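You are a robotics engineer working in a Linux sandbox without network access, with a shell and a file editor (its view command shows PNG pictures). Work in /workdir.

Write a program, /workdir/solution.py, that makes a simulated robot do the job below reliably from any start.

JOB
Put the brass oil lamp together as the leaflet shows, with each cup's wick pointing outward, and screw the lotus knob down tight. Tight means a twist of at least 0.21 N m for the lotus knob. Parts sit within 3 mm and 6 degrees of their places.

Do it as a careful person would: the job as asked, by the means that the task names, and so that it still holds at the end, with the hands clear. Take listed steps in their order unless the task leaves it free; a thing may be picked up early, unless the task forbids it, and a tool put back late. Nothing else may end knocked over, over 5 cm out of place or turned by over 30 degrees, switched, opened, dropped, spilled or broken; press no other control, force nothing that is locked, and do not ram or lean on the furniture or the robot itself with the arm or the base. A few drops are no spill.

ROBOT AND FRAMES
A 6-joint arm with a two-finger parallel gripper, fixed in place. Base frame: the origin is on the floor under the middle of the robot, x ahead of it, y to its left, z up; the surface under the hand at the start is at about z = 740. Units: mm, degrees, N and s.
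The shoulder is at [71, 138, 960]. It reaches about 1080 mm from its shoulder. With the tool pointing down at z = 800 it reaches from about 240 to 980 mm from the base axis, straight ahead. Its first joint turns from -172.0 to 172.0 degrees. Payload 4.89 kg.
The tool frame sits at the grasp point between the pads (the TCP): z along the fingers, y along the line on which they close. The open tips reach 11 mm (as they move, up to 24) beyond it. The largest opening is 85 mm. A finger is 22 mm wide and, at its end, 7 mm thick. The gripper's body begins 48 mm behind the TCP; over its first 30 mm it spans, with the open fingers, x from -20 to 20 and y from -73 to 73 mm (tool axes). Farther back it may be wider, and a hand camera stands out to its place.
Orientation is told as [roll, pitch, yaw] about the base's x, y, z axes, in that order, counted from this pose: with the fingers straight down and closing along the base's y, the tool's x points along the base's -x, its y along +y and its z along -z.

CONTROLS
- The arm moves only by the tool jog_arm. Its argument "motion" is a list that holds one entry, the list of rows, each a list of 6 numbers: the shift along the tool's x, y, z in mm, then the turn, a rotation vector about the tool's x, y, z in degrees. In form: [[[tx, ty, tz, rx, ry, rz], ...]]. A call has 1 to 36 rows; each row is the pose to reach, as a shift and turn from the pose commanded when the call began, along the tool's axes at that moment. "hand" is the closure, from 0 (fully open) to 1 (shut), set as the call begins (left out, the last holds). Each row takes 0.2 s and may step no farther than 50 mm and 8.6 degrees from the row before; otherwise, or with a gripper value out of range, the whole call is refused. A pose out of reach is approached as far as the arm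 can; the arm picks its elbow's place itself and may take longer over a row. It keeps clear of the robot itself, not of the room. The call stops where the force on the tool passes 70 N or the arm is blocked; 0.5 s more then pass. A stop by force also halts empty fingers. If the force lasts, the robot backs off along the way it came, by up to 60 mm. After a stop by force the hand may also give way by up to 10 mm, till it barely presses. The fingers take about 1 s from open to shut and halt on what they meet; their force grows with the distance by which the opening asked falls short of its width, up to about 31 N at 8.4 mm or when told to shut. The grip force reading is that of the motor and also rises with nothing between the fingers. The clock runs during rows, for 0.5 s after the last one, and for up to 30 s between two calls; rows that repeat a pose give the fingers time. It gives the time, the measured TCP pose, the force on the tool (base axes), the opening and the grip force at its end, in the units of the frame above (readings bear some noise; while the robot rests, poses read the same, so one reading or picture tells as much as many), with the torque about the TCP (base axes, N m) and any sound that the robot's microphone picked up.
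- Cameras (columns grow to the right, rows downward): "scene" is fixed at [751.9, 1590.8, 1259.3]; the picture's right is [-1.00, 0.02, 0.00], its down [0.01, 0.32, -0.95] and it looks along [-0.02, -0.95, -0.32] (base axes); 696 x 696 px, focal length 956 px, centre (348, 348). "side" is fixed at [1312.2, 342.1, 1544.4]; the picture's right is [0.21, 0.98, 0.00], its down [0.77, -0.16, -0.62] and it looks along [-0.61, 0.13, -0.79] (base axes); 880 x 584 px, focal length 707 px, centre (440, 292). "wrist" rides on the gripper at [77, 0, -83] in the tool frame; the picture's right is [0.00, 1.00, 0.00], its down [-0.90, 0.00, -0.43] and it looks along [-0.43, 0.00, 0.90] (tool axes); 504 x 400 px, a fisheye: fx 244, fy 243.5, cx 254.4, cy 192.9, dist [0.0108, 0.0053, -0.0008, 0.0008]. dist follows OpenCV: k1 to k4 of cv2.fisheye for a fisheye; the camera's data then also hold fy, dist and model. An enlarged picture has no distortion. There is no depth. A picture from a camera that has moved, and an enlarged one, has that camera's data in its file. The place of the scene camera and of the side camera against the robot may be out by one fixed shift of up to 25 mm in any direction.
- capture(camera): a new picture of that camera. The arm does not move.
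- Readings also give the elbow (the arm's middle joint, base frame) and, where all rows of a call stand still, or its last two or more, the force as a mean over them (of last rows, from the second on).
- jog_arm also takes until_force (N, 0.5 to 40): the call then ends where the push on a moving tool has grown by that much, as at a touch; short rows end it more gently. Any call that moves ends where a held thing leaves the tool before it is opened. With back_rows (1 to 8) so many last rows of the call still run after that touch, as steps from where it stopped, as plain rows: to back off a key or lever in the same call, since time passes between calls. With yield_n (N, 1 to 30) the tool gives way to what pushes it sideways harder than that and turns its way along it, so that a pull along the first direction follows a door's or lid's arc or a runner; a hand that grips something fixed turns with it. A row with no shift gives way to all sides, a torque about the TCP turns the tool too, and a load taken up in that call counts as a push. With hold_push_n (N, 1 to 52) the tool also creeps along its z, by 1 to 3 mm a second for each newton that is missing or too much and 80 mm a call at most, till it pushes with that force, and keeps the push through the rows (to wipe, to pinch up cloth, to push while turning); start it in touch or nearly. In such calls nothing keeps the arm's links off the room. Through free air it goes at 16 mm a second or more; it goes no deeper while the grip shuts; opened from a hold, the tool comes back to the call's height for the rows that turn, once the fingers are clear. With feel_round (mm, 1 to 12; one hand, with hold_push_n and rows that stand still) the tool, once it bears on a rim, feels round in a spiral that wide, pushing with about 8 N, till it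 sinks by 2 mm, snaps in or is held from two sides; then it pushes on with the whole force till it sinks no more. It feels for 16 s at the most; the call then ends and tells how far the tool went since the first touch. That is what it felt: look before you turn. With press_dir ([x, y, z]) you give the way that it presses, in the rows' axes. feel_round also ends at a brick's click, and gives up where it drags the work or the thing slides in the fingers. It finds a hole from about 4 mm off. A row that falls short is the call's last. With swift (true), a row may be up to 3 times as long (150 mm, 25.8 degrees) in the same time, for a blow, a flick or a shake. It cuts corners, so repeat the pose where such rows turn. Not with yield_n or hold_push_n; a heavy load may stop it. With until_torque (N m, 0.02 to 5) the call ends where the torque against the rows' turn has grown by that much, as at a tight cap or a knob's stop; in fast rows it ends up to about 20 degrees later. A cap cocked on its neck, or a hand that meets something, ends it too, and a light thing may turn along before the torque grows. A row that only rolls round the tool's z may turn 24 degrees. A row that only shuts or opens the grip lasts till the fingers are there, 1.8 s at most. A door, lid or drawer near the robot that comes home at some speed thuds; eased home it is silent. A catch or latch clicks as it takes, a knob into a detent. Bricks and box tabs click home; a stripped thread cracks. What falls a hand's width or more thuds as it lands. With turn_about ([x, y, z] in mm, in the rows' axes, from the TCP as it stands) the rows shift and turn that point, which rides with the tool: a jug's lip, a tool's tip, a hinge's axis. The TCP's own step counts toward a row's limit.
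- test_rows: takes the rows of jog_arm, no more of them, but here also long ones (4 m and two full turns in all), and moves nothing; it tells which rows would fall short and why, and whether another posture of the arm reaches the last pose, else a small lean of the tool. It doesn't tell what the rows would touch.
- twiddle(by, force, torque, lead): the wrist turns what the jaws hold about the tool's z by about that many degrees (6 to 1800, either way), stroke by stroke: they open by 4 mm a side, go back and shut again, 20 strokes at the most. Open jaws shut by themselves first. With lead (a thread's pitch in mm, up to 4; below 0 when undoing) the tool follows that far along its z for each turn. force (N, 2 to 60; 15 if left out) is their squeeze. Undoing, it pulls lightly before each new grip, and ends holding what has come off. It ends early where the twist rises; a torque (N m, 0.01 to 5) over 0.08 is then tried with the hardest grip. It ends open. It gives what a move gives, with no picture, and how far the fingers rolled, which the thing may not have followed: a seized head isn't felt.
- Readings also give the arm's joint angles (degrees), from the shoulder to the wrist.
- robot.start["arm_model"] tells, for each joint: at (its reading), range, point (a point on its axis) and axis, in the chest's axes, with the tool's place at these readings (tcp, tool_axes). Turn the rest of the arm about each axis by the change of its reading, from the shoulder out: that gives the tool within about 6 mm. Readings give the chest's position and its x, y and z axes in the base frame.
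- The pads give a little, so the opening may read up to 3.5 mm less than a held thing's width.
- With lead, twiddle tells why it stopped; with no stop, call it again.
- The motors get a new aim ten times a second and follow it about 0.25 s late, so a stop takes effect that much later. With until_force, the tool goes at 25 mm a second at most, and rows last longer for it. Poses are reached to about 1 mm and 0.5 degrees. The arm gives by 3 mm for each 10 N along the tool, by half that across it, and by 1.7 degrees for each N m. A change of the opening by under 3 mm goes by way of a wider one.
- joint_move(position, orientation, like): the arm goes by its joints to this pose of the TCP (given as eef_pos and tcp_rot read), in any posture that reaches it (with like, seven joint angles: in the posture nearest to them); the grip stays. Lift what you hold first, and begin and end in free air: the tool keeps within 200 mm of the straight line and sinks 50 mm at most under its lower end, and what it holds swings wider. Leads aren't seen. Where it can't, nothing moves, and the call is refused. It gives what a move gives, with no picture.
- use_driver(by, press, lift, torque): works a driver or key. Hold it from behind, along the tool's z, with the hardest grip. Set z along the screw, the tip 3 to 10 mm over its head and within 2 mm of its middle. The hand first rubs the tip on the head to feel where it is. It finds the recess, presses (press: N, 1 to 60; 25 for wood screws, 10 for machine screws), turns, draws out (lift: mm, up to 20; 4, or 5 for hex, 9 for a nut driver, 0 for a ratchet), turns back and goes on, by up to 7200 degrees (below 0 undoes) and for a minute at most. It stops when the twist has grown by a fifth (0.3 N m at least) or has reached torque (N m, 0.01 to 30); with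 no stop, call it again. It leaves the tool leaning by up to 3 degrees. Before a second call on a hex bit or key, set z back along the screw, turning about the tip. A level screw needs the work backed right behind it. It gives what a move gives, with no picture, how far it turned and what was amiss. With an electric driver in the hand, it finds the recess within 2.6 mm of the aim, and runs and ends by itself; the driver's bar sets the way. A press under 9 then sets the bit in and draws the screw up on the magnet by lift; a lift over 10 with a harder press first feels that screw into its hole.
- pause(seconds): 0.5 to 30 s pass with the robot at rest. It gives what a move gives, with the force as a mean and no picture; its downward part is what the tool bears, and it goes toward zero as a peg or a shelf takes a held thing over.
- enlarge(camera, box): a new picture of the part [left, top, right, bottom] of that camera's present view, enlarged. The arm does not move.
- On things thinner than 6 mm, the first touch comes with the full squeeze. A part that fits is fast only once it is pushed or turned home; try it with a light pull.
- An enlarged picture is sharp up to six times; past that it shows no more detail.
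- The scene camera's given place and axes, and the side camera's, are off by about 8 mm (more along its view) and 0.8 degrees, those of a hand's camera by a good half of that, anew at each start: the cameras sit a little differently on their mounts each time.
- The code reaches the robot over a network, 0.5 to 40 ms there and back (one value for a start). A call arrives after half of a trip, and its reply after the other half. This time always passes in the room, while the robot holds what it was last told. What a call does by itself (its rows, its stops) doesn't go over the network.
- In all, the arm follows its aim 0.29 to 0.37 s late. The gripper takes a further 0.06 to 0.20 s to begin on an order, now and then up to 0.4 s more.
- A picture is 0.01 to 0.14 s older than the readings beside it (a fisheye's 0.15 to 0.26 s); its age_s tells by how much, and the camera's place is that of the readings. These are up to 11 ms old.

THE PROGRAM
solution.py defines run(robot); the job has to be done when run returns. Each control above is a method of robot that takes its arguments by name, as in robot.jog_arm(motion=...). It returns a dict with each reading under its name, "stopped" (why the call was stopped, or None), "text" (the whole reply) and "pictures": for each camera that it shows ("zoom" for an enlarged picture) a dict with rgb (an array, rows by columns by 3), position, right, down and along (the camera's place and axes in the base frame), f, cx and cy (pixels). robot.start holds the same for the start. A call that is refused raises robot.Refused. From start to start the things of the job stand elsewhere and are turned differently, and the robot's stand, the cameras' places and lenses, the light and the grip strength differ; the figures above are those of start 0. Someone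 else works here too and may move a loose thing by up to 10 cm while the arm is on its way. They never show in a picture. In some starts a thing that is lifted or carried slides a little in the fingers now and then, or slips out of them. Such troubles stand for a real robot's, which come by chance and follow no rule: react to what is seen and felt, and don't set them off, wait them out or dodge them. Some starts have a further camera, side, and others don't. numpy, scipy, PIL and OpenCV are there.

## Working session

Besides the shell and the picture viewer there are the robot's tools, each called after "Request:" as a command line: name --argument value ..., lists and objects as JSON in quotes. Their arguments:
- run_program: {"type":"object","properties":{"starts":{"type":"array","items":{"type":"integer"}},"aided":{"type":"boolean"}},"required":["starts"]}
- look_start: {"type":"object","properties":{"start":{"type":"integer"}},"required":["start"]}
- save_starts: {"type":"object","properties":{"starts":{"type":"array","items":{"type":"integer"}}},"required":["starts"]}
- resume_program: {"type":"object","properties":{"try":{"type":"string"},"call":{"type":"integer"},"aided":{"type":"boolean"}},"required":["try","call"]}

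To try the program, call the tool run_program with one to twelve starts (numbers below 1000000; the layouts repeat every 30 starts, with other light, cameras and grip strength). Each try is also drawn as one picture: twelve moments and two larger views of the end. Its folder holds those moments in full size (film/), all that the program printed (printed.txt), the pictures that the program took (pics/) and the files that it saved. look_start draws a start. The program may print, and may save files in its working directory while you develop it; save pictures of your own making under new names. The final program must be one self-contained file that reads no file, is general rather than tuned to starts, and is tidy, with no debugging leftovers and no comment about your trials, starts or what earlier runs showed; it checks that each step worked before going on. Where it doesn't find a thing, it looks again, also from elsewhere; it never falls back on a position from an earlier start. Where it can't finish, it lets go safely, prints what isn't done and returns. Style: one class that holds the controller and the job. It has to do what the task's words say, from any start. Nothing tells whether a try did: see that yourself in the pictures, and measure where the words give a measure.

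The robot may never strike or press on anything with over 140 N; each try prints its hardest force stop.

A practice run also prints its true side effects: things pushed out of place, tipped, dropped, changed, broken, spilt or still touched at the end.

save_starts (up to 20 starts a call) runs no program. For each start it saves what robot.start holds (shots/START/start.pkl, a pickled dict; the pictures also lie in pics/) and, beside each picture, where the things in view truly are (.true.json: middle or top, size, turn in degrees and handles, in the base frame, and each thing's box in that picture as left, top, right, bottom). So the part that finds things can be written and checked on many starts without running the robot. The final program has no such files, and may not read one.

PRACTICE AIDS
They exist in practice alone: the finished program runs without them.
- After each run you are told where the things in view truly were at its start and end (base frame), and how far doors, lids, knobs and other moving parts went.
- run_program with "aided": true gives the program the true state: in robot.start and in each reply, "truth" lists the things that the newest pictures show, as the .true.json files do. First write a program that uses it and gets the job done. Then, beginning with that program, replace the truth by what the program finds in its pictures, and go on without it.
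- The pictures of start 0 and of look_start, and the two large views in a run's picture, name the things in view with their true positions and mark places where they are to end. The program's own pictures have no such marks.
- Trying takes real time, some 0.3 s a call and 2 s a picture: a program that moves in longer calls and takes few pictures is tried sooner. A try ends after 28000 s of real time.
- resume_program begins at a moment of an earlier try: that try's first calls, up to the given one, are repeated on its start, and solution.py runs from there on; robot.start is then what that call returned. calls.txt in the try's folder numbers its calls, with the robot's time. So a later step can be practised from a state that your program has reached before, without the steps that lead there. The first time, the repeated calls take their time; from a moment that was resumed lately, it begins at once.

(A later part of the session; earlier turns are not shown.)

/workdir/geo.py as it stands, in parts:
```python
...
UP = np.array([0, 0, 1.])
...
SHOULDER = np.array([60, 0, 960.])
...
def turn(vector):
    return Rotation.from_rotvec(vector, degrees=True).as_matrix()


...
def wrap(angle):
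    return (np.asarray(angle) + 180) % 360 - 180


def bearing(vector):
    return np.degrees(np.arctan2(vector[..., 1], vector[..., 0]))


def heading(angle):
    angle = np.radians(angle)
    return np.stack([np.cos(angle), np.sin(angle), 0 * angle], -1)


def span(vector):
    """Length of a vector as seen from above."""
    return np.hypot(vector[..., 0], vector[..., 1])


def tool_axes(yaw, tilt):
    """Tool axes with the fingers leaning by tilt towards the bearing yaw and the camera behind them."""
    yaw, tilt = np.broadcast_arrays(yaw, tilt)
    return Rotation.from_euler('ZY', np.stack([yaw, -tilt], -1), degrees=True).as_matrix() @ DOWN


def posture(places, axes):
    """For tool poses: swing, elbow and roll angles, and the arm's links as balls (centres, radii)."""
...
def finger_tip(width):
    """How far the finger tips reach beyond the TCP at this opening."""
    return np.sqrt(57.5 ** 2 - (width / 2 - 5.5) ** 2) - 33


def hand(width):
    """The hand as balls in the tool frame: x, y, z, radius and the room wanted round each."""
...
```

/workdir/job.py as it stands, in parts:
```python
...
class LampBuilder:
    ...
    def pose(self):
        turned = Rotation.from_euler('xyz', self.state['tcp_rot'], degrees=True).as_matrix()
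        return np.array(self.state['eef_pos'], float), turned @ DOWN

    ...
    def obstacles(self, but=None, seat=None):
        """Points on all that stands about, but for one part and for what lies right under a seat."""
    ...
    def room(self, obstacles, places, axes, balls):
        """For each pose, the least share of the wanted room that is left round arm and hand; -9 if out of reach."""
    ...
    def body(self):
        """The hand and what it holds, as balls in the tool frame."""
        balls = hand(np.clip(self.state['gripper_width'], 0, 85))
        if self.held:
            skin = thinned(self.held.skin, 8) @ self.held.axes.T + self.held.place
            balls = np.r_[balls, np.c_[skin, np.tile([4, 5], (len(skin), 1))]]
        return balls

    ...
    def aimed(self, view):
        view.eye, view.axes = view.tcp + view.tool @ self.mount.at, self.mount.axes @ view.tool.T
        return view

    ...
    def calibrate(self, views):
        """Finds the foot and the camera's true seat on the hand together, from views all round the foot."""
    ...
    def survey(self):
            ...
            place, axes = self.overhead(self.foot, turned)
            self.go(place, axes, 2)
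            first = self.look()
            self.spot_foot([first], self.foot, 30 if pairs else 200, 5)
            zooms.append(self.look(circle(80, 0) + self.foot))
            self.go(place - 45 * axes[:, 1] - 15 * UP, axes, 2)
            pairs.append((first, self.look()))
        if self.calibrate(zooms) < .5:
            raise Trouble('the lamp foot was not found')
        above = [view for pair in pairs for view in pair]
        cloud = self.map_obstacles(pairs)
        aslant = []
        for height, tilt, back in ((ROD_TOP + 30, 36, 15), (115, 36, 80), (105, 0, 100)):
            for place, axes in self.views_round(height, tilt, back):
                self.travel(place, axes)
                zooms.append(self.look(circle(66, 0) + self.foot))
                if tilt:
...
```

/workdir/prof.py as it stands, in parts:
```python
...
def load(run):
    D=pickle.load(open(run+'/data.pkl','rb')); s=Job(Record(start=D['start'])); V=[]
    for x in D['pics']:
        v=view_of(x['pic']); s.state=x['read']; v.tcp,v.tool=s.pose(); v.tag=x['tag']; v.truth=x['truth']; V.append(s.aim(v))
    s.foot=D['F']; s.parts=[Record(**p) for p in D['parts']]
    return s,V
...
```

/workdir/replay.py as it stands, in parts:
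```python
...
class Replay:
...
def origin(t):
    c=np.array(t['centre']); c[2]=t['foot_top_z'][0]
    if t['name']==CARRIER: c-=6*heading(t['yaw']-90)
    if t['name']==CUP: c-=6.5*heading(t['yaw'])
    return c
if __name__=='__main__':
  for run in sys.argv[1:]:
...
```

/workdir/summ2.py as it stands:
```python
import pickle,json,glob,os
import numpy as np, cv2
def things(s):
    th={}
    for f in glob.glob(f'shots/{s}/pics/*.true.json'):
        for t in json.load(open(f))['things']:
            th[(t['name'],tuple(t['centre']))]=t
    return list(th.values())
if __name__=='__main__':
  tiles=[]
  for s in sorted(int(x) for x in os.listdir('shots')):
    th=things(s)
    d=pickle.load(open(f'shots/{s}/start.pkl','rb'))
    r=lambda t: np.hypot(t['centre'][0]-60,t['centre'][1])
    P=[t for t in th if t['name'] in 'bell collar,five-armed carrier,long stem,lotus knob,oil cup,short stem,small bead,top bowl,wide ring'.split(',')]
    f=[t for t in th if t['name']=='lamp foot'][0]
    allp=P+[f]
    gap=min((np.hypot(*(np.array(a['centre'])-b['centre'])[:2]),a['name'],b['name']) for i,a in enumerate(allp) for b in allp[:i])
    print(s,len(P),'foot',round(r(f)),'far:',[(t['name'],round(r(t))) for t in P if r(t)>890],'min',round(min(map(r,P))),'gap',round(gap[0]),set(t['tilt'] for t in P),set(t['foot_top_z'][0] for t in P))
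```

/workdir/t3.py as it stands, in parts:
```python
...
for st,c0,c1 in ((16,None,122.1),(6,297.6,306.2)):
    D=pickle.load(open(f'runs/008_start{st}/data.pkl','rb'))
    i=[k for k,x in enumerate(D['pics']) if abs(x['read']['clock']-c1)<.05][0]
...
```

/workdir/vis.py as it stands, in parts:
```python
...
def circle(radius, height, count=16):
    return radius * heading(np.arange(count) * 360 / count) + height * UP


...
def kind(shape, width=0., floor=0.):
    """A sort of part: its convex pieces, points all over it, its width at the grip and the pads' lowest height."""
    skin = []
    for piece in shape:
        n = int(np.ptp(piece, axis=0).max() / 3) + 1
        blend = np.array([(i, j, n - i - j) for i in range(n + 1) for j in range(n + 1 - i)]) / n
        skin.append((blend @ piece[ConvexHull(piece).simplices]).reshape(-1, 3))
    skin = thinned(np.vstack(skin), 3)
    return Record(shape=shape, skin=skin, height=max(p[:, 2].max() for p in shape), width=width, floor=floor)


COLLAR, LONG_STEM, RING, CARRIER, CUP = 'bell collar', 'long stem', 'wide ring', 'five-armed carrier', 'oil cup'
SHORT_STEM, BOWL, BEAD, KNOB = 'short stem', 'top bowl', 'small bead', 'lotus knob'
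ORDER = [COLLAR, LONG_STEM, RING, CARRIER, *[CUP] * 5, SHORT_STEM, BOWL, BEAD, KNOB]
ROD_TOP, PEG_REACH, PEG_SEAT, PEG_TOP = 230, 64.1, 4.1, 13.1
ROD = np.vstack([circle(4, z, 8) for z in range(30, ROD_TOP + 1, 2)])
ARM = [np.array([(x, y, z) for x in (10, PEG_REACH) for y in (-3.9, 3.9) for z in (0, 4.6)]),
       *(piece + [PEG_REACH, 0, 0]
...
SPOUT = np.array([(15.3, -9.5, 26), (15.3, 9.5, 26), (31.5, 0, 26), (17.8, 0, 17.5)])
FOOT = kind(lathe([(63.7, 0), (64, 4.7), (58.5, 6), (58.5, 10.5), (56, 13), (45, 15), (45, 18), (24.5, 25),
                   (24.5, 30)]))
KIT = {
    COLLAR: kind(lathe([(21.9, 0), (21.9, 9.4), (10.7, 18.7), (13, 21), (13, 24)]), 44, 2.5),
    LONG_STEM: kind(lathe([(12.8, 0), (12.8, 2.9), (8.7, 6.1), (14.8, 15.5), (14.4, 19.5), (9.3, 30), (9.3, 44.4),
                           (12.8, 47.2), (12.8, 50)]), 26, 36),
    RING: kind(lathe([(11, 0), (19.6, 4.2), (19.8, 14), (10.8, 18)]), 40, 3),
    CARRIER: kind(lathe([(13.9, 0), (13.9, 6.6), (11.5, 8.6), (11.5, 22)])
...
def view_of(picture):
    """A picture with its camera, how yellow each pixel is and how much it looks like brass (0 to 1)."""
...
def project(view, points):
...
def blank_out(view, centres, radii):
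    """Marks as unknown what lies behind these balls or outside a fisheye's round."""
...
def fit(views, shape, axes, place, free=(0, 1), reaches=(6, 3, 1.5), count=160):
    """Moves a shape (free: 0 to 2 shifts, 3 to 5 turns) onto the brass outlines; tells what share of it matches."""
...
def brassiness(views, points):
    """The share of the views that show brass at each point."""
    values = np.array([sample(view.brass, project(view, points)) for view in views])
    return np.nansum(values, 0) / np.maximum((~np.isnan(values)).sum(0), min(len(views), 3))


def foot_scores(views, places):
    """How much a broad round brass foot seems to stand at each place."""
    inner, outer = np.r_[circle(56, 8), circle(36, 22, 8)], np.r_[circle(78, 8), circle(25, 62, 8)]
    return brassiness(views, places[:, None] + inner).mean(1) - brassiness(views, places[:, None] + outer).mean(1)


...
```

View /workdir/v/a.png

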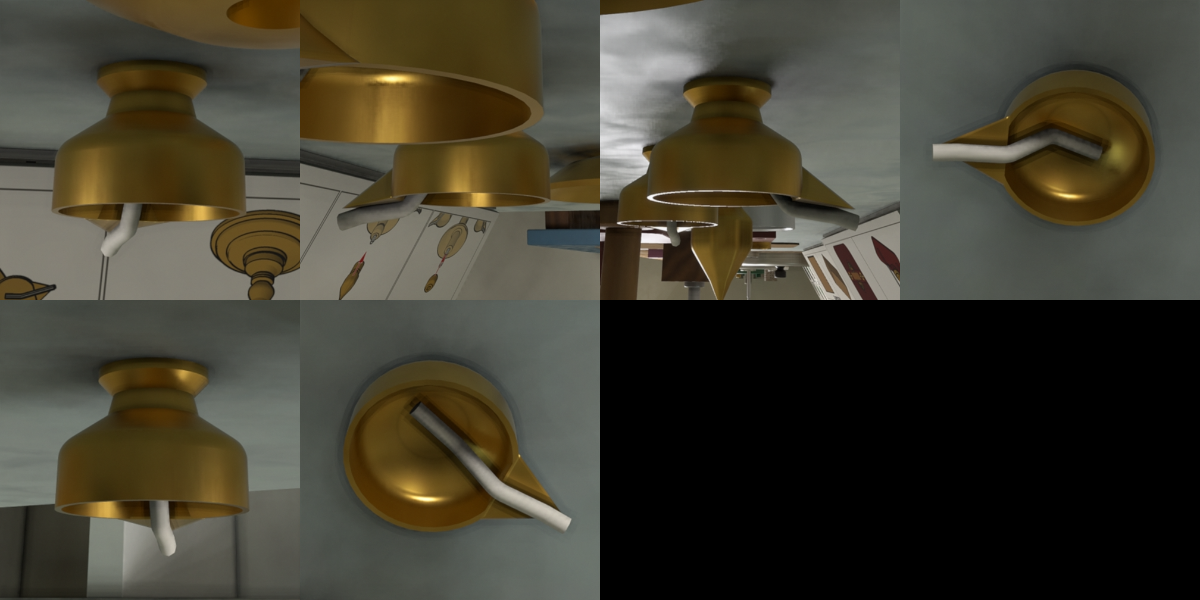

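```bash
cd /workdir && cp job.py old/job_survey.py && cp vis.py old/vis_survey.py && cp geo.py old/geo_survey.py && cat > feas2.py <<'E'
"""feasibility of all grips with the true layout"""
import pickle,sys,numpy as np,glob,json
exec(open('geo.py').read()+open('vis.py').read()+open('job.py').read())
from summ2 import things
from replay import origin
TILTS=np.array([0,6,-6,12,-12,20,-20,28,-28,36,42,48,54,60.]); YAWS=np.arange(0,360,6.)
def grip_pose(k,yaw,tilt):
    axes=tool_axes(yaw,tilt); tilt=np.asarray(tilt)[...,None]
    tip=(k.floor+11*np.abs(np.sin(np.radians(tilt))))*UP+np.clip(tilt/6,-6.5,6.5)*heading(yaw)
    return tip-finger_tip(k.width)*axes[...,2],axes
def sheet(t,foot):
    n=heading(t['yaw']+90); c=np.array(t['centre'])
    if (foot-c)@n<0: n=-n
    a,h=np.meshgrid(np.linspace(-210,210,70),np.linspace(0,265,50)); a=a.reshape(-1,1); h=h.reshape(-1,1)
    return c*[1,1,0]+a*heading(t['yaw'])+(740+h)*UP+n*(-52+(265-h)/np.tan(np.radians(61)))
def world(st):
    th=things(st); s=LampBuilder.__new__(LampBuilder)
    s.foot=origin([t for t in th if t['name']=='lamp foot'][0])
    s.sheets=np.vstack([np.zeros((0,3))]+[sheet(t,s.foot) for t in th if t['name']=='leaflet'])
    s.clutter=np.vstack([np.zeros((0,3))]+[np.vstack([circle(t['size'][0]/2,z,24) for z in np.arange(745,t['foot_top_z'][1]+1,5)])+np.array(t['centre'])*[1,1,0] for t in th if t['name'] not in KIT and t['name'] not in('leaflet','lamp foot')])
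    s.loose=[Record(name=t['name'],place=origin(t),axes=turn((t['yaw']-90*(t['name']==CARRIER))*UP),skin=KIT[t['name']].skin) for t in th if t['name'] in KIT]
    s.built=[]; s.held=None
    return s,sum(t['name']=='leaflet' for t in th)
if __name__=='__main__':
  Y,T=[a.ravel() for a in np.meshgrid(YAWS,TILTS)]
  for st in map(int,sys.argv[1:]):
    s,nl=world(st); out=[]; z=30; far=bearing(s.foot-SHOULDER)
    def over(obs,base,k,hs,w):
        off,ax=grip_pose(k,Y,T)
        return np.min([s.room(obs,base+off+h*UP,ax,hand(w)) for h in hs],0).reshape(len(TILTS),-1)
    for name in [COLLAR,LONG_STEM,RING,CARRIER,CUP,SHORT_STEM,BOWL,BEAD,KNOB]:
        k=KIT[name]; ps=[p for p in s.loose if p.name==name]
        if not ps: out.append(name+' missing'); z+=k.height*(name!=CUP); continue
        takes=[over(s.obstacles(but=p),p.place,k,(0,25,50),k.width+14) for p in ps]
        if name!=CUP:
            seat=s.foot+z*UP
            put=over(s.obstacles(seat=seat),seat,k,np.linspace(0,245-z,7),k.width+8)
            sc=np.minimum(takes[0].max(1),put.max(1)); i=(np.minimum(sc,1)-.003*abs(TILTS)).argmax()
            if sc[i]<1 or abs(TILTS[i])>(36 if z<140 else 0): out.append(f'{name} t{TILTS[i]:.0f} take {takes[0].max(1)[i]:.2f} put {put.max(1)[i]:.2f}')
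            p=ps[0]; s.loose=[q for q in s.loose if q is not p]; p.place=seat; p.axes=turn((far+36)*UP); s.built.append(p); 
            if name==CARRIER: zc=z
            z+=k.height
        else:
            py=far+36+72*np.arange(5); seats=[s.foot+(zc+PEG_SEAT)*UP+PEG_REACH*heading(y) for y in py]
            cups=[Record(name=CUP,place=q,axes=turn(y*UP),skin=k.skin) for q,y in zip(seats,py)]; s.built+=cups
            puts=[over(s.obstacles(but=c,seat=c.place),c.place,k,(0,20,60),k.width+10) for c in cups]
            M=np.zeros((len(ps),5)); TT=M.copy()
            for i,p in enumerate(ps):
                d=np.abs(wrap(YAWS-bearing(p.axes[:,0]))); ok=(d<37)|(d>143)
                for j in range(5):
                    sc=np.minimum(np.minimum(takes[i],np.roll(puts[j],-int(round((py[j]-bearing(p.axes[:,0]))/6)),1)),1)-.003*abs(TILTS)[:,None]-9*~ok
                    a=np.unravel_index(sc.argmax(),sc.shape); TT[i,j]=TILTS[a[0]]; M[i,j]=sc[a]+.003*abs(TT[i,j])
            r,c=linear_sum_assignment(np.exp(-4*M.clip(-2)))
            if M[r,c].min()<.99 or TT[r,c].any(): out.append(f'cups {M[r,c].round(2)} t{TT[r,c]}')
            s.loose=[q for q in s.loose if q.name!=CUP]
    print(st,'r',round(span(s.foot-SHOULDER)),'L',nl,'; '.join(out),flush=True)
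E
(python3 feas2.py 0 1 2 3 4 5 6 7 8 9 10 11 12 13 14 > v/f1.txt &  python3 feas2.py 15 16 17 48 19 20 21 22 23 24 25 26 27 28 29 > v/f2.txt; wait); cat v/f1.txt v/f2.txt
```

```text
Still running in the background as job /tmp/bash_jobs.1000/b5df25bc3111 (pid 3140).
```

```bash
cd /workdir && cat v/f1.txt v/f2.txt; top -bn1 | head -12
```

```text
0 r 736 L 1 cups [0.99 1.   1.   1.   1.  ] t[ 0.  0. 12. -6. 12.]; short stem t42 take -0.67 put 2.00; top bowl t36 take 1.64 put 1.74; lotus knob t20 take 0.80 put 2.00
1 r 807 L 1 cups [1. 1. 1. 1. 1.] t[6. 0. 0. 0. 0.]; short stem t-20 take 1.12 put 1.96; lotus knob t28 take 2.00 put 2.00
2 r 852 L 0 cups [1. 1. 1. 1. 1.] t[6. 0. 0. 0. 6.]
3 r 784 L 1 cups [1. 1. 1. 1. 1.] t[6. 0. 0. 0. 0.]
4 r 791 L 1 cups [0.41 1.   1.   1.   1.  ] t[54.  0.  0. 12.  0.]
5 r 848 L 1 bell collar t42 take 0.30 put 2.00; cups [1. 1. 1. 1. 1.] t[6. 0. 0. 6. 6.]; short stem t60 take -0.93 put 2.00
6 r 585 L 0 cups [1. 1. 1. 1. 1.] t[0. 6. 0. 0. 0.]
7 r 785 L 1 cups [1.   1.   0.18 1.   1.  ] t[28.  0. 20.  0.  0.]; short stem t20 take 1.39 put 1.96; top bowl t6 take 2.00 put 1.76; small bead t12 take 0.99 put 2.00
8 r 727 L 0 cups [1. 1. 1. 1. 1.] t[ 0. 12.  0.  0.  6.]; short stem t12 take 2.00 put 1.95
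9 r 745 L 1 cups [1. 1. 1. 1. 1.] t[ 0.  0. -6. 12.  0.]; short stem t12 take 1.15 put 1.95; top bowl t6 take 2.00 put 1.76
10 r 752 L 1 bell collar t42 take 0.97 put 2.00; cups [1. 1. 1. 1. 1.] t[ 6.  0.  0. 12.  0.]; short stem t6 take 2.00 put 2.00; small bead t6 take 2.00 put 2.00
11 r 701 L 1 wide ring t36 take 0.46 put 1.73; cups [1. 1. 1. 1. 1.] t[6. 0. 6. 0. 0.]; short stem t6 take 1.46 put 2.00; top bowl t6 take 1.94 put 1.76
15 r 682 L 1 cups [1. 1. 1. 1. 1.] t[0. 0. 0. 6. 0.]
16 r 832 L 0 cups [ 1.    1.    1.   -0.36  1.  ] t[ 0.  0.  0. 12.  0.]; short stem t36 take 2.00 put 1.98; small bead t6 take 1.90 put 2.00
17 r 882 L 1 cups [1. 1. 1. 1. 1.] t[12. 12.  0. 12.  0.]; short stem t28 take 1.65 put 1.96; top bowl t6 take 2.00 put 1.76; small bead t6 take 2.00 put 2.00; lotus knob t6 take 2.00 put 2.00
48 r 710 L 1 cups [1. 1. 1. 1. 1.] t[0. 0. 6. 0. 0.]; short stem t6 take 1.72 put 2.00; small bead t6 take 1.00 put 2.00; lotus knob t6 take 2.00 put 2.00
19 r 703 L 1 cups [1. 1. 1. 1. 1.] t[0. 0. 6. 0. 0.]; small bead t6 take 1.07 put 2.00
20 r 741 L 1 cups [1. 1. 1. 1. 1.] t[ 12.   0. -12.   0.   0.]; short stem t36 take 1.18 put 1.98
21 r 694 L 0 top bowl t6 take 2.00 put 1.76
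22 r 744 L 0 cups [1.   1.   0.89 1.   1.  ] t[ 0.  0. 12.  0.  0.]; short stem t6 take 1.64 put 2.00; lotus knob t12 take 1.61 put 2.00
23 r 658 L 1 short stem t6 take 1.22 put 2.00; small bead t6 take 2.00 put 2.00
24 r 801 L 1 cups [0.35 1.   1.   1.   1.  ] t[-20.   0.   0.   0.   0.]; short stem t12 take 2.00 put 1.95; lotus knob t28 take 1.18 put 2.00
25 r 746 L 1 cups [1.   1.   0.92 1.   1.  ] t[ 6.  0. 20.  0.  6.]; short stem t-12 take 0.24 put 1.95; top bowl t6 take 1.78 put 1.76; small bead t12 take 1.72 put 2.00
26 r 827 L 1 bell collar t36 take 0.95 put 1.67; short stem t12 take 1.77 put 1.95
top - 20:42:03 up  2:01,  0 users,  load average: 2.03, 2.04, 1.70
Tasks: 78 total, 3 running, 75 sleep, 0 d-sleep, 0 stopped, 0 zombie
%Cpu(s):100.0 us,  0.0 sy,  0.0 ni,  0.0 id,  0.0 wa,  0.0 hi,  0.0 si,  0.0 st 
MiB Mem :   3987.3 total,   3488.9 free,    518.9 used,    199.0 buff/cache     
MiB Swap:      0.0 total,      0.0 free,      0.0 used.   3468.4 avail Mem 

  PID USER      PR  NI    VIRT    RES    SHR S  %CPU  %MEM     TIME+ COMMAND
 3147 agent     20   0  538464 139204  51332 R 101.0   3.4  18:26.76 python3.13
 3148 agent     20   0  538472 139028  51124 R  96.2   3.4  18:38.80 python3.13
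  440 root      20   0   21344  15632   5532 S   4.8   0.4   1:31.88 python3.13
    1 root      10 -10   67284  12984   9876 S   0.0   0.3   0:43.87 process_a+
    2 root      20   0       0      0      0 S   0.0   0.0   0:00.00 kthreadd
```

```bash
cd /workdir && sleep 150; tail -n 3 v/f1.txt v/f2.txt; cat > feas3.py <<'E'
import sys; from feas2 import *
def detail(s,obs,place,axes,balls):
    swing,bend,roll,c,r=posture(place[None],axes[None]); c=np.r_[c[0],place+balls[:,:3]@axes.T]; r=np.r_[r,balls[:,3]]
    d,i=obs.query(c); g=d-r; k=(g/np.r_[np.full(46,15),balls[:,4]]).argmin()
    nm='upper' if k<16 else 'elbow' if k<20 else 'fore' if k<37 else 'wrist' if k<46 else 'hand'+str(balls[k-46,:3].round())
    return f'bend {bend[0]:.0f} {nm} gap {g[k]:.0f} at {obs.data[i[k]].round()}'
for a in sys.argv[1:]:
    st,name=a.split(':'); s,nl=world(int(st)); k=KIT[name]; print('start',st,'foot',s.foot)
    for p in [p for p in s.loose if p.name==name]:
        s.loose=[q for q in s.loose if q is p or ORDER.index(q.name)>ORDER.index(name) or q.name==name]
        obs=s.obstacles(but=p); rows=[]
        d=np.abs(wrap(YAWS-bearing(p.axes[:,0]))); ok=(d<37)|(d>143)|(name!=CUP)
        for t in (0,12,-12,28,-28,36,48,60,72):
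            off,ax=grip_pose(k,YAWS,np.full(len(YAWS),t)); r=s.room(obs,p.place+off,ax,hand(k.width+14))-9*~ok; i=r.argmax()
            rows.append((r[i],f'   t{t} yaw{wrap(YAWS[i]-bearing(p.place-SHOULDER)):.0f} {r[i]:.2f} '+detail(s,obs,p.place+off[i],ax[i],hand(k.width+14))))
        if name!=CUP or max(rows)[0]<1.2: print(name,p.place.round(),round(span(p.place-SHOULDER)),'yaw rel',wrap(bearing(p.axes[:,0])-bearing(p.place-SHOULDER)).round()); print('\n'.join(x for r,x in rows if r>-8))
E
python3 feas3.py '0:short stem' '5:short stem' '5:bell collar' '25:short stem' '11:wide ring' '16:oil cup' '7:oil cup' '4:oil cup' '24:oil cup'
```

```text
==> v/f1.txt <==
12 r 737 L 1 cups [1. 1. 1. 1. 1.] t[0. 0. 6. 0. 0.]; short stem t20 take 2.00 put 1.96; top bowl t6 take 1.25 put 1.76; small bead t20 take 1.54 put 2.00
13 r 781 L 0 small bead t12 take 1.18 put 2.00
14 r 754 L 0 cups [1. 1. 1. 1. 1.] t[0. 0. 0. 6. 0.]; small bead t12 take 1.29 put 2.00

==> v/f2.txt <==
26 r 827 L 1 bell collar t36 take 0.95 put 1.67; short stem t12 take 1.77 put 1.95
27 r 785 L 1 cups [1. 1. 1. 1. 1.] t[48.  6.  0.  6.  0.]
28 r 739 L 1 wide ring t36 take 0.56 put 1.73; cups [1. 1. 1. 1. 1.] t[6. 6. 0. 0. 0.]
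start 0 foot [662. 423. 740.]
short stem [1025.  357.  740.] 1029 yaw rel -67.0
   t28 yaw16 -3.13 bend 10 elbow gap -47 at [455. 134. 989.]
   t-28 yaw-164 -3.13 bend 10 elbow gap -47 at [455. 134. 989.]
   t36 yaw-2 -0.97 bend 31 elbow gap -15 at [ 474.  102. 1005.]
   t48 yaw-2 -0.69 bend 41 elbow gap -10 at [ 398.  181. 1005.]
   t60 yaw4 -1.63 bend 45 elbow gap -25 at [ 449.  128. 1005.]
   t72 yaw-2 -3.25 bend 41 elbow gap -48 at [ 485.   95. 1000.]
start 5 foot [403. 776. 740.]
short stem [420. 882. 740.] 953 yaw rel 46.0
   t12 yaw-14 0.08 bend 27 wrist gap 1 at [400. 779. 970.]
   t-12 yaw160 0.01 bend 26 upper gap 0 at [  89.  350. 1005.]
   t28 yaw-32 1.99 bend 46 wrist gap 30 at [400. 779. 926.]
   t-28 yaw148 1.99 bend 46 wrist gap 30 at [400. 779. 926.]
   t36 yaw-44 1.59 bend 46 upper gap 24 at [  53.  350. 1005.]
   t48 yaw-38 1.32 bend 54 hand[ -6. -60. -80.] gap 11 at [400. 779. 846.]
   t60 yaw-32 0.20 bend 57 upper gap 3 at [  53.  350. 1005.]
   t72 yaw-56 -3.25 bend 26 elbow gap -36 at [180. 386. 940.]
start 5 foot [403. 776. 740.]
bell collar [488. 903. 740.] 999 yaw rel -125.0
   t28 yaw19 -0.70 bend 31 upper gap -11 at [ 144.  350. 1005.]
   t-28 yaw-161 -0.70 bend 31 upper gap -11 at [ 144.  350. 1005.]
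   t36 yaw19 0.19 bend 41 upper gap 3 at [ 150.  350. 1005.]
   t48 yaw19 -0.24 bend 48 fore gap -4 at [ 357.  350. 1005.]
   t60 yaw-29 -2.49 bend 42 hand[ 82.   0. -94.] gap -18 at [379. 824. 740.]
   t72 yaw-41 -6.02 bend 17 fore gap -58 at [369. 722. 744.]
start 25 foot [348. 688. 740.]
short stem [385. 873. 740.] 932 yaw rel 156.0
   t12 yaw-4 0.42 bend 38 upper gap 6 at [  56.  286. 1005.]
   t-12 yaw-178 0.24 bend 38 wrist gap 4 at [345. 691. 970.]
   t28 yaw62 0.07 bend 38 upper gap 1 at [  86.  287. 1005.]
   t-28 yaw-118 0.07 bend 38 upper gap 1 at [  86.  287. 1005.]
   t36 yaw62 0.28 bend 42 upper gap 4 at [  99.  287. 1005.]
   t48 yaw44 1.18 bend 60 upper gap 18 at [  86.  287. 1005.]
   t60 yaw-70 0.32 bend 33 upper gap 12 at [ 56. 292. 994.]
   t72 yaw-70 -3.25 bend 22 fore gap -8 at [226. 730. 754.]
start 11 foot [247. 676. 740.]
wide ring [497. 861. 740.] 966 yaw rel -121.0
   t12 yaw-33 -2.55 bend 10 upper gap -38 at [ 86. 291. 994.]
   t-12 yaw147 -2.55 bend 10 upper gap -38 at [ 86. 291. 994.]
   t28 yaw3 0.19 bend 48 upper gap 3 at [  92.  285. 1005.]
   t-28 yaw-177 0.19 bend 48 upper gap 3 at [  92.  285. 1005.]
   t36 yaw9 0.46 bend 55 upper gap 7 at [  98.  285. 1005.]
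   t48 yaw9 0.09 bend 61 upper gap 1 at [ 104.  285. 1005.]
   t60 yaw-57 -2.40 bend 29 upper gap -34 at [ 44. 305. 973.]
   t72 yaw-51 -5.94 bend 22 fore gap -48 at [361. 731. 743.]
start 16 foot [269. 805. 740.]
oil cup [386. 893. 740.] 951 yaw rel 127.0
   t12 yaw-22 -0.36 bend 27 wrist gap -5 at [272. 802. 970.]
   t-12 yaw158 -0.36 bend 27 wrist gap -5 at [272. 802. 970.]
   t28 yaw-22 -1.38 bend 50 wrist gap -21 at [273. 805. 970.]
   t-28 yaw158 -1.38 bend 50 wrist gap -21 at [273. 805. 970.]
   t36 yaw-70 0.04 bend 21 wrist gap 1 at [266. 808. 962.]
   t48 yaw-58 0.56 bend 39 fore gap 8 at [269. 801. 888.]
   t60 yaw-64 -1.26 bend 29 fore gap -19 at [269. 801. 840.]
   t72 yaw-64 -4.79 bend 9 fore gap -54 at [251. 774. 761.]
start 7 foot [299. 748. 740.]
start 4 foot [252. 767. 740.]
start 24 foot [721. 453. 740.]
```

```bash
cd /workdir
python3 - <<'E'
import re
v=open('vis.py').read()
v=v.replace('''    return Record(shape=shape, skin=skin, height=max(p[:, 2].max() for p in shape), width=width, floor=floor)
''','''    return Record(shape=shape, skin=skin, height=max(p[:, 2].max() for p in shape), width=width, floor=floor)


def grip_pose(kind, yaw, tilt):
    """The tool's pose, counted from a standing part's base, in which the pads hold it."""
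    axes = tool_axes(yaw, tilt)
    tips = (kind.floor + 11 * abs(np.sin(np.radians(tilt)))) * UP + np.clip(tilt / 6, -6.5, 6.5) * heading(yaw)
    return tips - finger_tip(kind.width) * axes[..., 2], axes
''')
v=v.replace('''def foot_scores(views, places):''','''def best_turn(views, axes, place, angles, brass, other):
    """Of these turns of a part, the one that best puts one set of its points on brass and the other off it."""
    turns = (axes @ turn(angles[:, None] * UP)).swapaxes(1, 2)
    scores = brassiness(views, place + brass @ turns).mean(1) - brassiness(views, place + other @ turns).mean(1)
    good = scores >= scores.max() - .05
    good &= np.abs(wrap(angles - angles[scores.argmax()])) < 15
    return axes @ turn(bearing(heading(angles[good]).mean(0)) * UP), scores.max()


def fit_part(views, name, axes, place, free=(0, 1), reaches=(6, 3, 1.5)):
    """Fits one sort of part to the views, with the way that its arms or its wick point: (axes, place, match)."""
    shape = KIT[name].shape
    if name == CARRIER:
        axes, _ = best_turn(views, axes, place, np.arange(-36., 36, 2), SPOKES, SPOKES @ turn(36 * UP))
        return fit(views, shape, axes, place, (*free, 5) if len(free) == 2 else free, reaches, 300)
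    if name == CUP:
        axes, place, match = fit(views, shape[:-1], axes, place, free, reaches)
        axes, _ = best_turn(views, axes, place, np.arange(0., 360), SPOUT_FLANKS, WICK)
        reaches = reaches[-1:]
    return fit(views, shape, axes, place, free, reaches)


def foot_scores(views, places):''')
v=v.replace('''FOOT = kind(''','''SPOUT_FLANKS = np.array([(x, y, 26) for x in (19.5, 21, 22.5) for y in (-4.3, -3.2, 3.2, 4.3)])
WICK = np.array([(x, y, 26.5) for x in (15, 18, 20, 22, 24) for y in (-1.3, 0, 1.3)])
SPOKES = np.vstack([circle(radius, 3, 5) for radius in range(25, 71, 5)])
FOOT = kind(''')
open('vis.py','w').write(v)
E
cat > t7.py <<'E'
from replay import *
for st in (16,6):
    d=pickle.load(open(f'runs/008_start{st}/data.pkl','rb')); s=LampBuilder(Replay(dict(start=d['start'],log=[]))); s.foot=np.array(d['F'],float)
    def mk(p):
        s.state=p['read']; v=view_of(p['pic']); v.tcp,v.tool=s.pose(); s.aimed(v); b=s.body(); blank_out(v,v.tcp+b[:,:3]@v.tool.T,b[:,3]); return v
    print(s.calibrate([mk(p) for p in d['pics'] if p['tag']=='foot']),s.foot)
    for p in d['pics']:
        if isinstance(p['tag'],tuple):
            v=mk(p); name=p['tag'][0]; ts=[t for t in p['truth'] if t['name']==name]
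            if not ts: continue
            t=min(ts,key=lambda t:span(project(v,origin(t))-252)); 
            ax,pl,m=fit_part([v],name,np.eye(3),origin(t)+[2,-2,0])
            print(name,'tilt',round(p['read']['tcp_rot'][1]),(pl-origin(t)).round(1),round(m,2),'dyaw',wrap(bearing(ax[:,0])-t['yaw']).round(1) if name==CUP else ((bearing(ax[:,0])-t['yaw']+126)%72-36).round(1) if name==CARRIER else '')
E
python3 t7.py
```

```text
0.8332230542920839 [268.62922208 805.22331579 739.82383937]
bell collar tilt -38 [1.3 0.3 0. ] 0.58 dyaw 
bell collar tilt 0 [0.2 0.  0. ] 0.87 dyaw 
long stem tilt -38 [0.4 0.8 0. ] 0.91 dyaw 
wide ring tilt 0 [-0.4 -0.5  0. ] 0.77 dyaw 
five-armed carrier tilt -38 [ 2.1 -0.8  0. ] 0.59 dyaw 0.1
five-armed carrier tilt -38 [-0.9 -0.1  0. ] 0.52 dyaw 0.3
five-armed carrier tilt 0 [ 0.9 -0.7  0. ] 0.79 dyaw 0.2
top bowl tilt -38 [ 1.  -0.6  0. ] 0.35 dyaw 
top bowl tilt -38 [-1.3 -0.9  0. ] 0.4 dyaw 
top bowl tilt 0 [-0.3 -0.4  0. ] 0.97 dyaw 
small bead tilt 0 [-0.2  0.1  0. ] 0.82 dyaw 
oil cup tilt -38 [-0.4 -1.2  0. ] 0.76 dyaw -154.5
oil cup tilt -38 [ 0.7 -0.7  0. ] 0.34 dyaw -58.0
oil cup tilt -38 [-0.7  0.1  0. ] 0.67 dyaw 118.0
oil cup tilt 0 [ 0.2 -0.2  0. ] 0.71 dyaw 1.0
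oil cup tilt -38 [0.3 0.4 0. ] 0.76 dyaw 170.5
oil cup tilt 0 [-0.2 -0.1  0. ] 0.68 dyaw -1.0
lotus knob tilt -38 [-0.4 -0.4  0. ] 0.74 dyaw 
lotus knob tilt -38 [-0.4 -0.1  0. ] 0.72 dyaw 
lotus knob tilt -38 [-0.8 -0.5  0. ] 0.76 dyaw 
lotus knob tilt 0 [-0.4 -0.3  0. ] 0.39 dyaw 
0.8397246489750438 [ 619.30355264 -171.48674147  740.09909717]
bell collar tilt -38 [0.8 0.3 0. ] 0.56 dyaw 
bell collar tilt 0 [0. 0. 0.] 0.85 dyaw 
long stem tilt -38 [-0.2 -0.3  0. ] 0.89 dyaw 
long stem tilt -38 [-0.2  0.4  0. ] 0.64 dyaw 
wide ring tilt -38 [-1.6 -0.4  0. ] 0.34 dyaw 
wide ring tilt 0 [-0.2  0.6  0. ] 0.83 dyaw 
five-armed carrier tilt -38 [-2.5 -2.3  0. ] 0.67 dyaw 0.4
five-armed carrier tilt 0 [0.6 0.2 0. ] 0.77 dyaw 0.4
short stem tilt -38 [-0.5 -0.   0. ] 0.84 dyaw 
short stem tilt -38 [-0.   0.2  0. ] 0.8 dyaw 
short stem tilt -38 [-0.5  0.5  0. ] 0.77 dyaw 
short stem tilt 0 [-0.   0.6  0. ] 0.88 dyaw 
top bowl tilt -38 [-2.2 -0.8  0. ] 0.58 dyaw 
top bowl tilt -38 [-0.4  1.9  0. ] 0.39 dyaw 
top bowl tilt -38 [-2.1  1.6  0. ] 0.48 dyaw 
top bowl tilt 0 [-0.6  0.5  0. ] 0.97 dyaw 
small bead tilt 0 [ 0.3 -0.1  0. ] 0.78 dyaw 
oil cup tilt -38 [10.8 -4.   0. ] 0.13 dyaw -169.0
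oil cup tilt -38 [-0.1 -1.3  0. ] 0.6 dyaw 68.2
oil cup tilt -38 [ 3.9 -2.7  0. ] 0.39 dyaw -105.5
oil cup tilt 0 [-0.2 -0.1  0. ] 0.75 dyaw 1.0
oil cup tilt -38 [3.3 1.4 0. ] 0.42 dyaw -12.0
oil cup tilt -38 [-1.1  2.4  0. ] 0.26 dyaw -11.3
oil cup tilt 0 [0.7 0.6 0. ] 0.71 dyaw 2.0
lotus knob tilt -38 [ 0.8 -0.3  0. ] 0.87 dyaw 
lotus knob tilt -38 [ 0.4 -0.1  0. ] 0.7 dyaw 
lotus knob tilt -38 [-0.1 -0.2  0. ] 0.64 dyaw 
lotus knob tilt 0 [ 0.8 -0.3  0. ] 0.47 dyaw 
```

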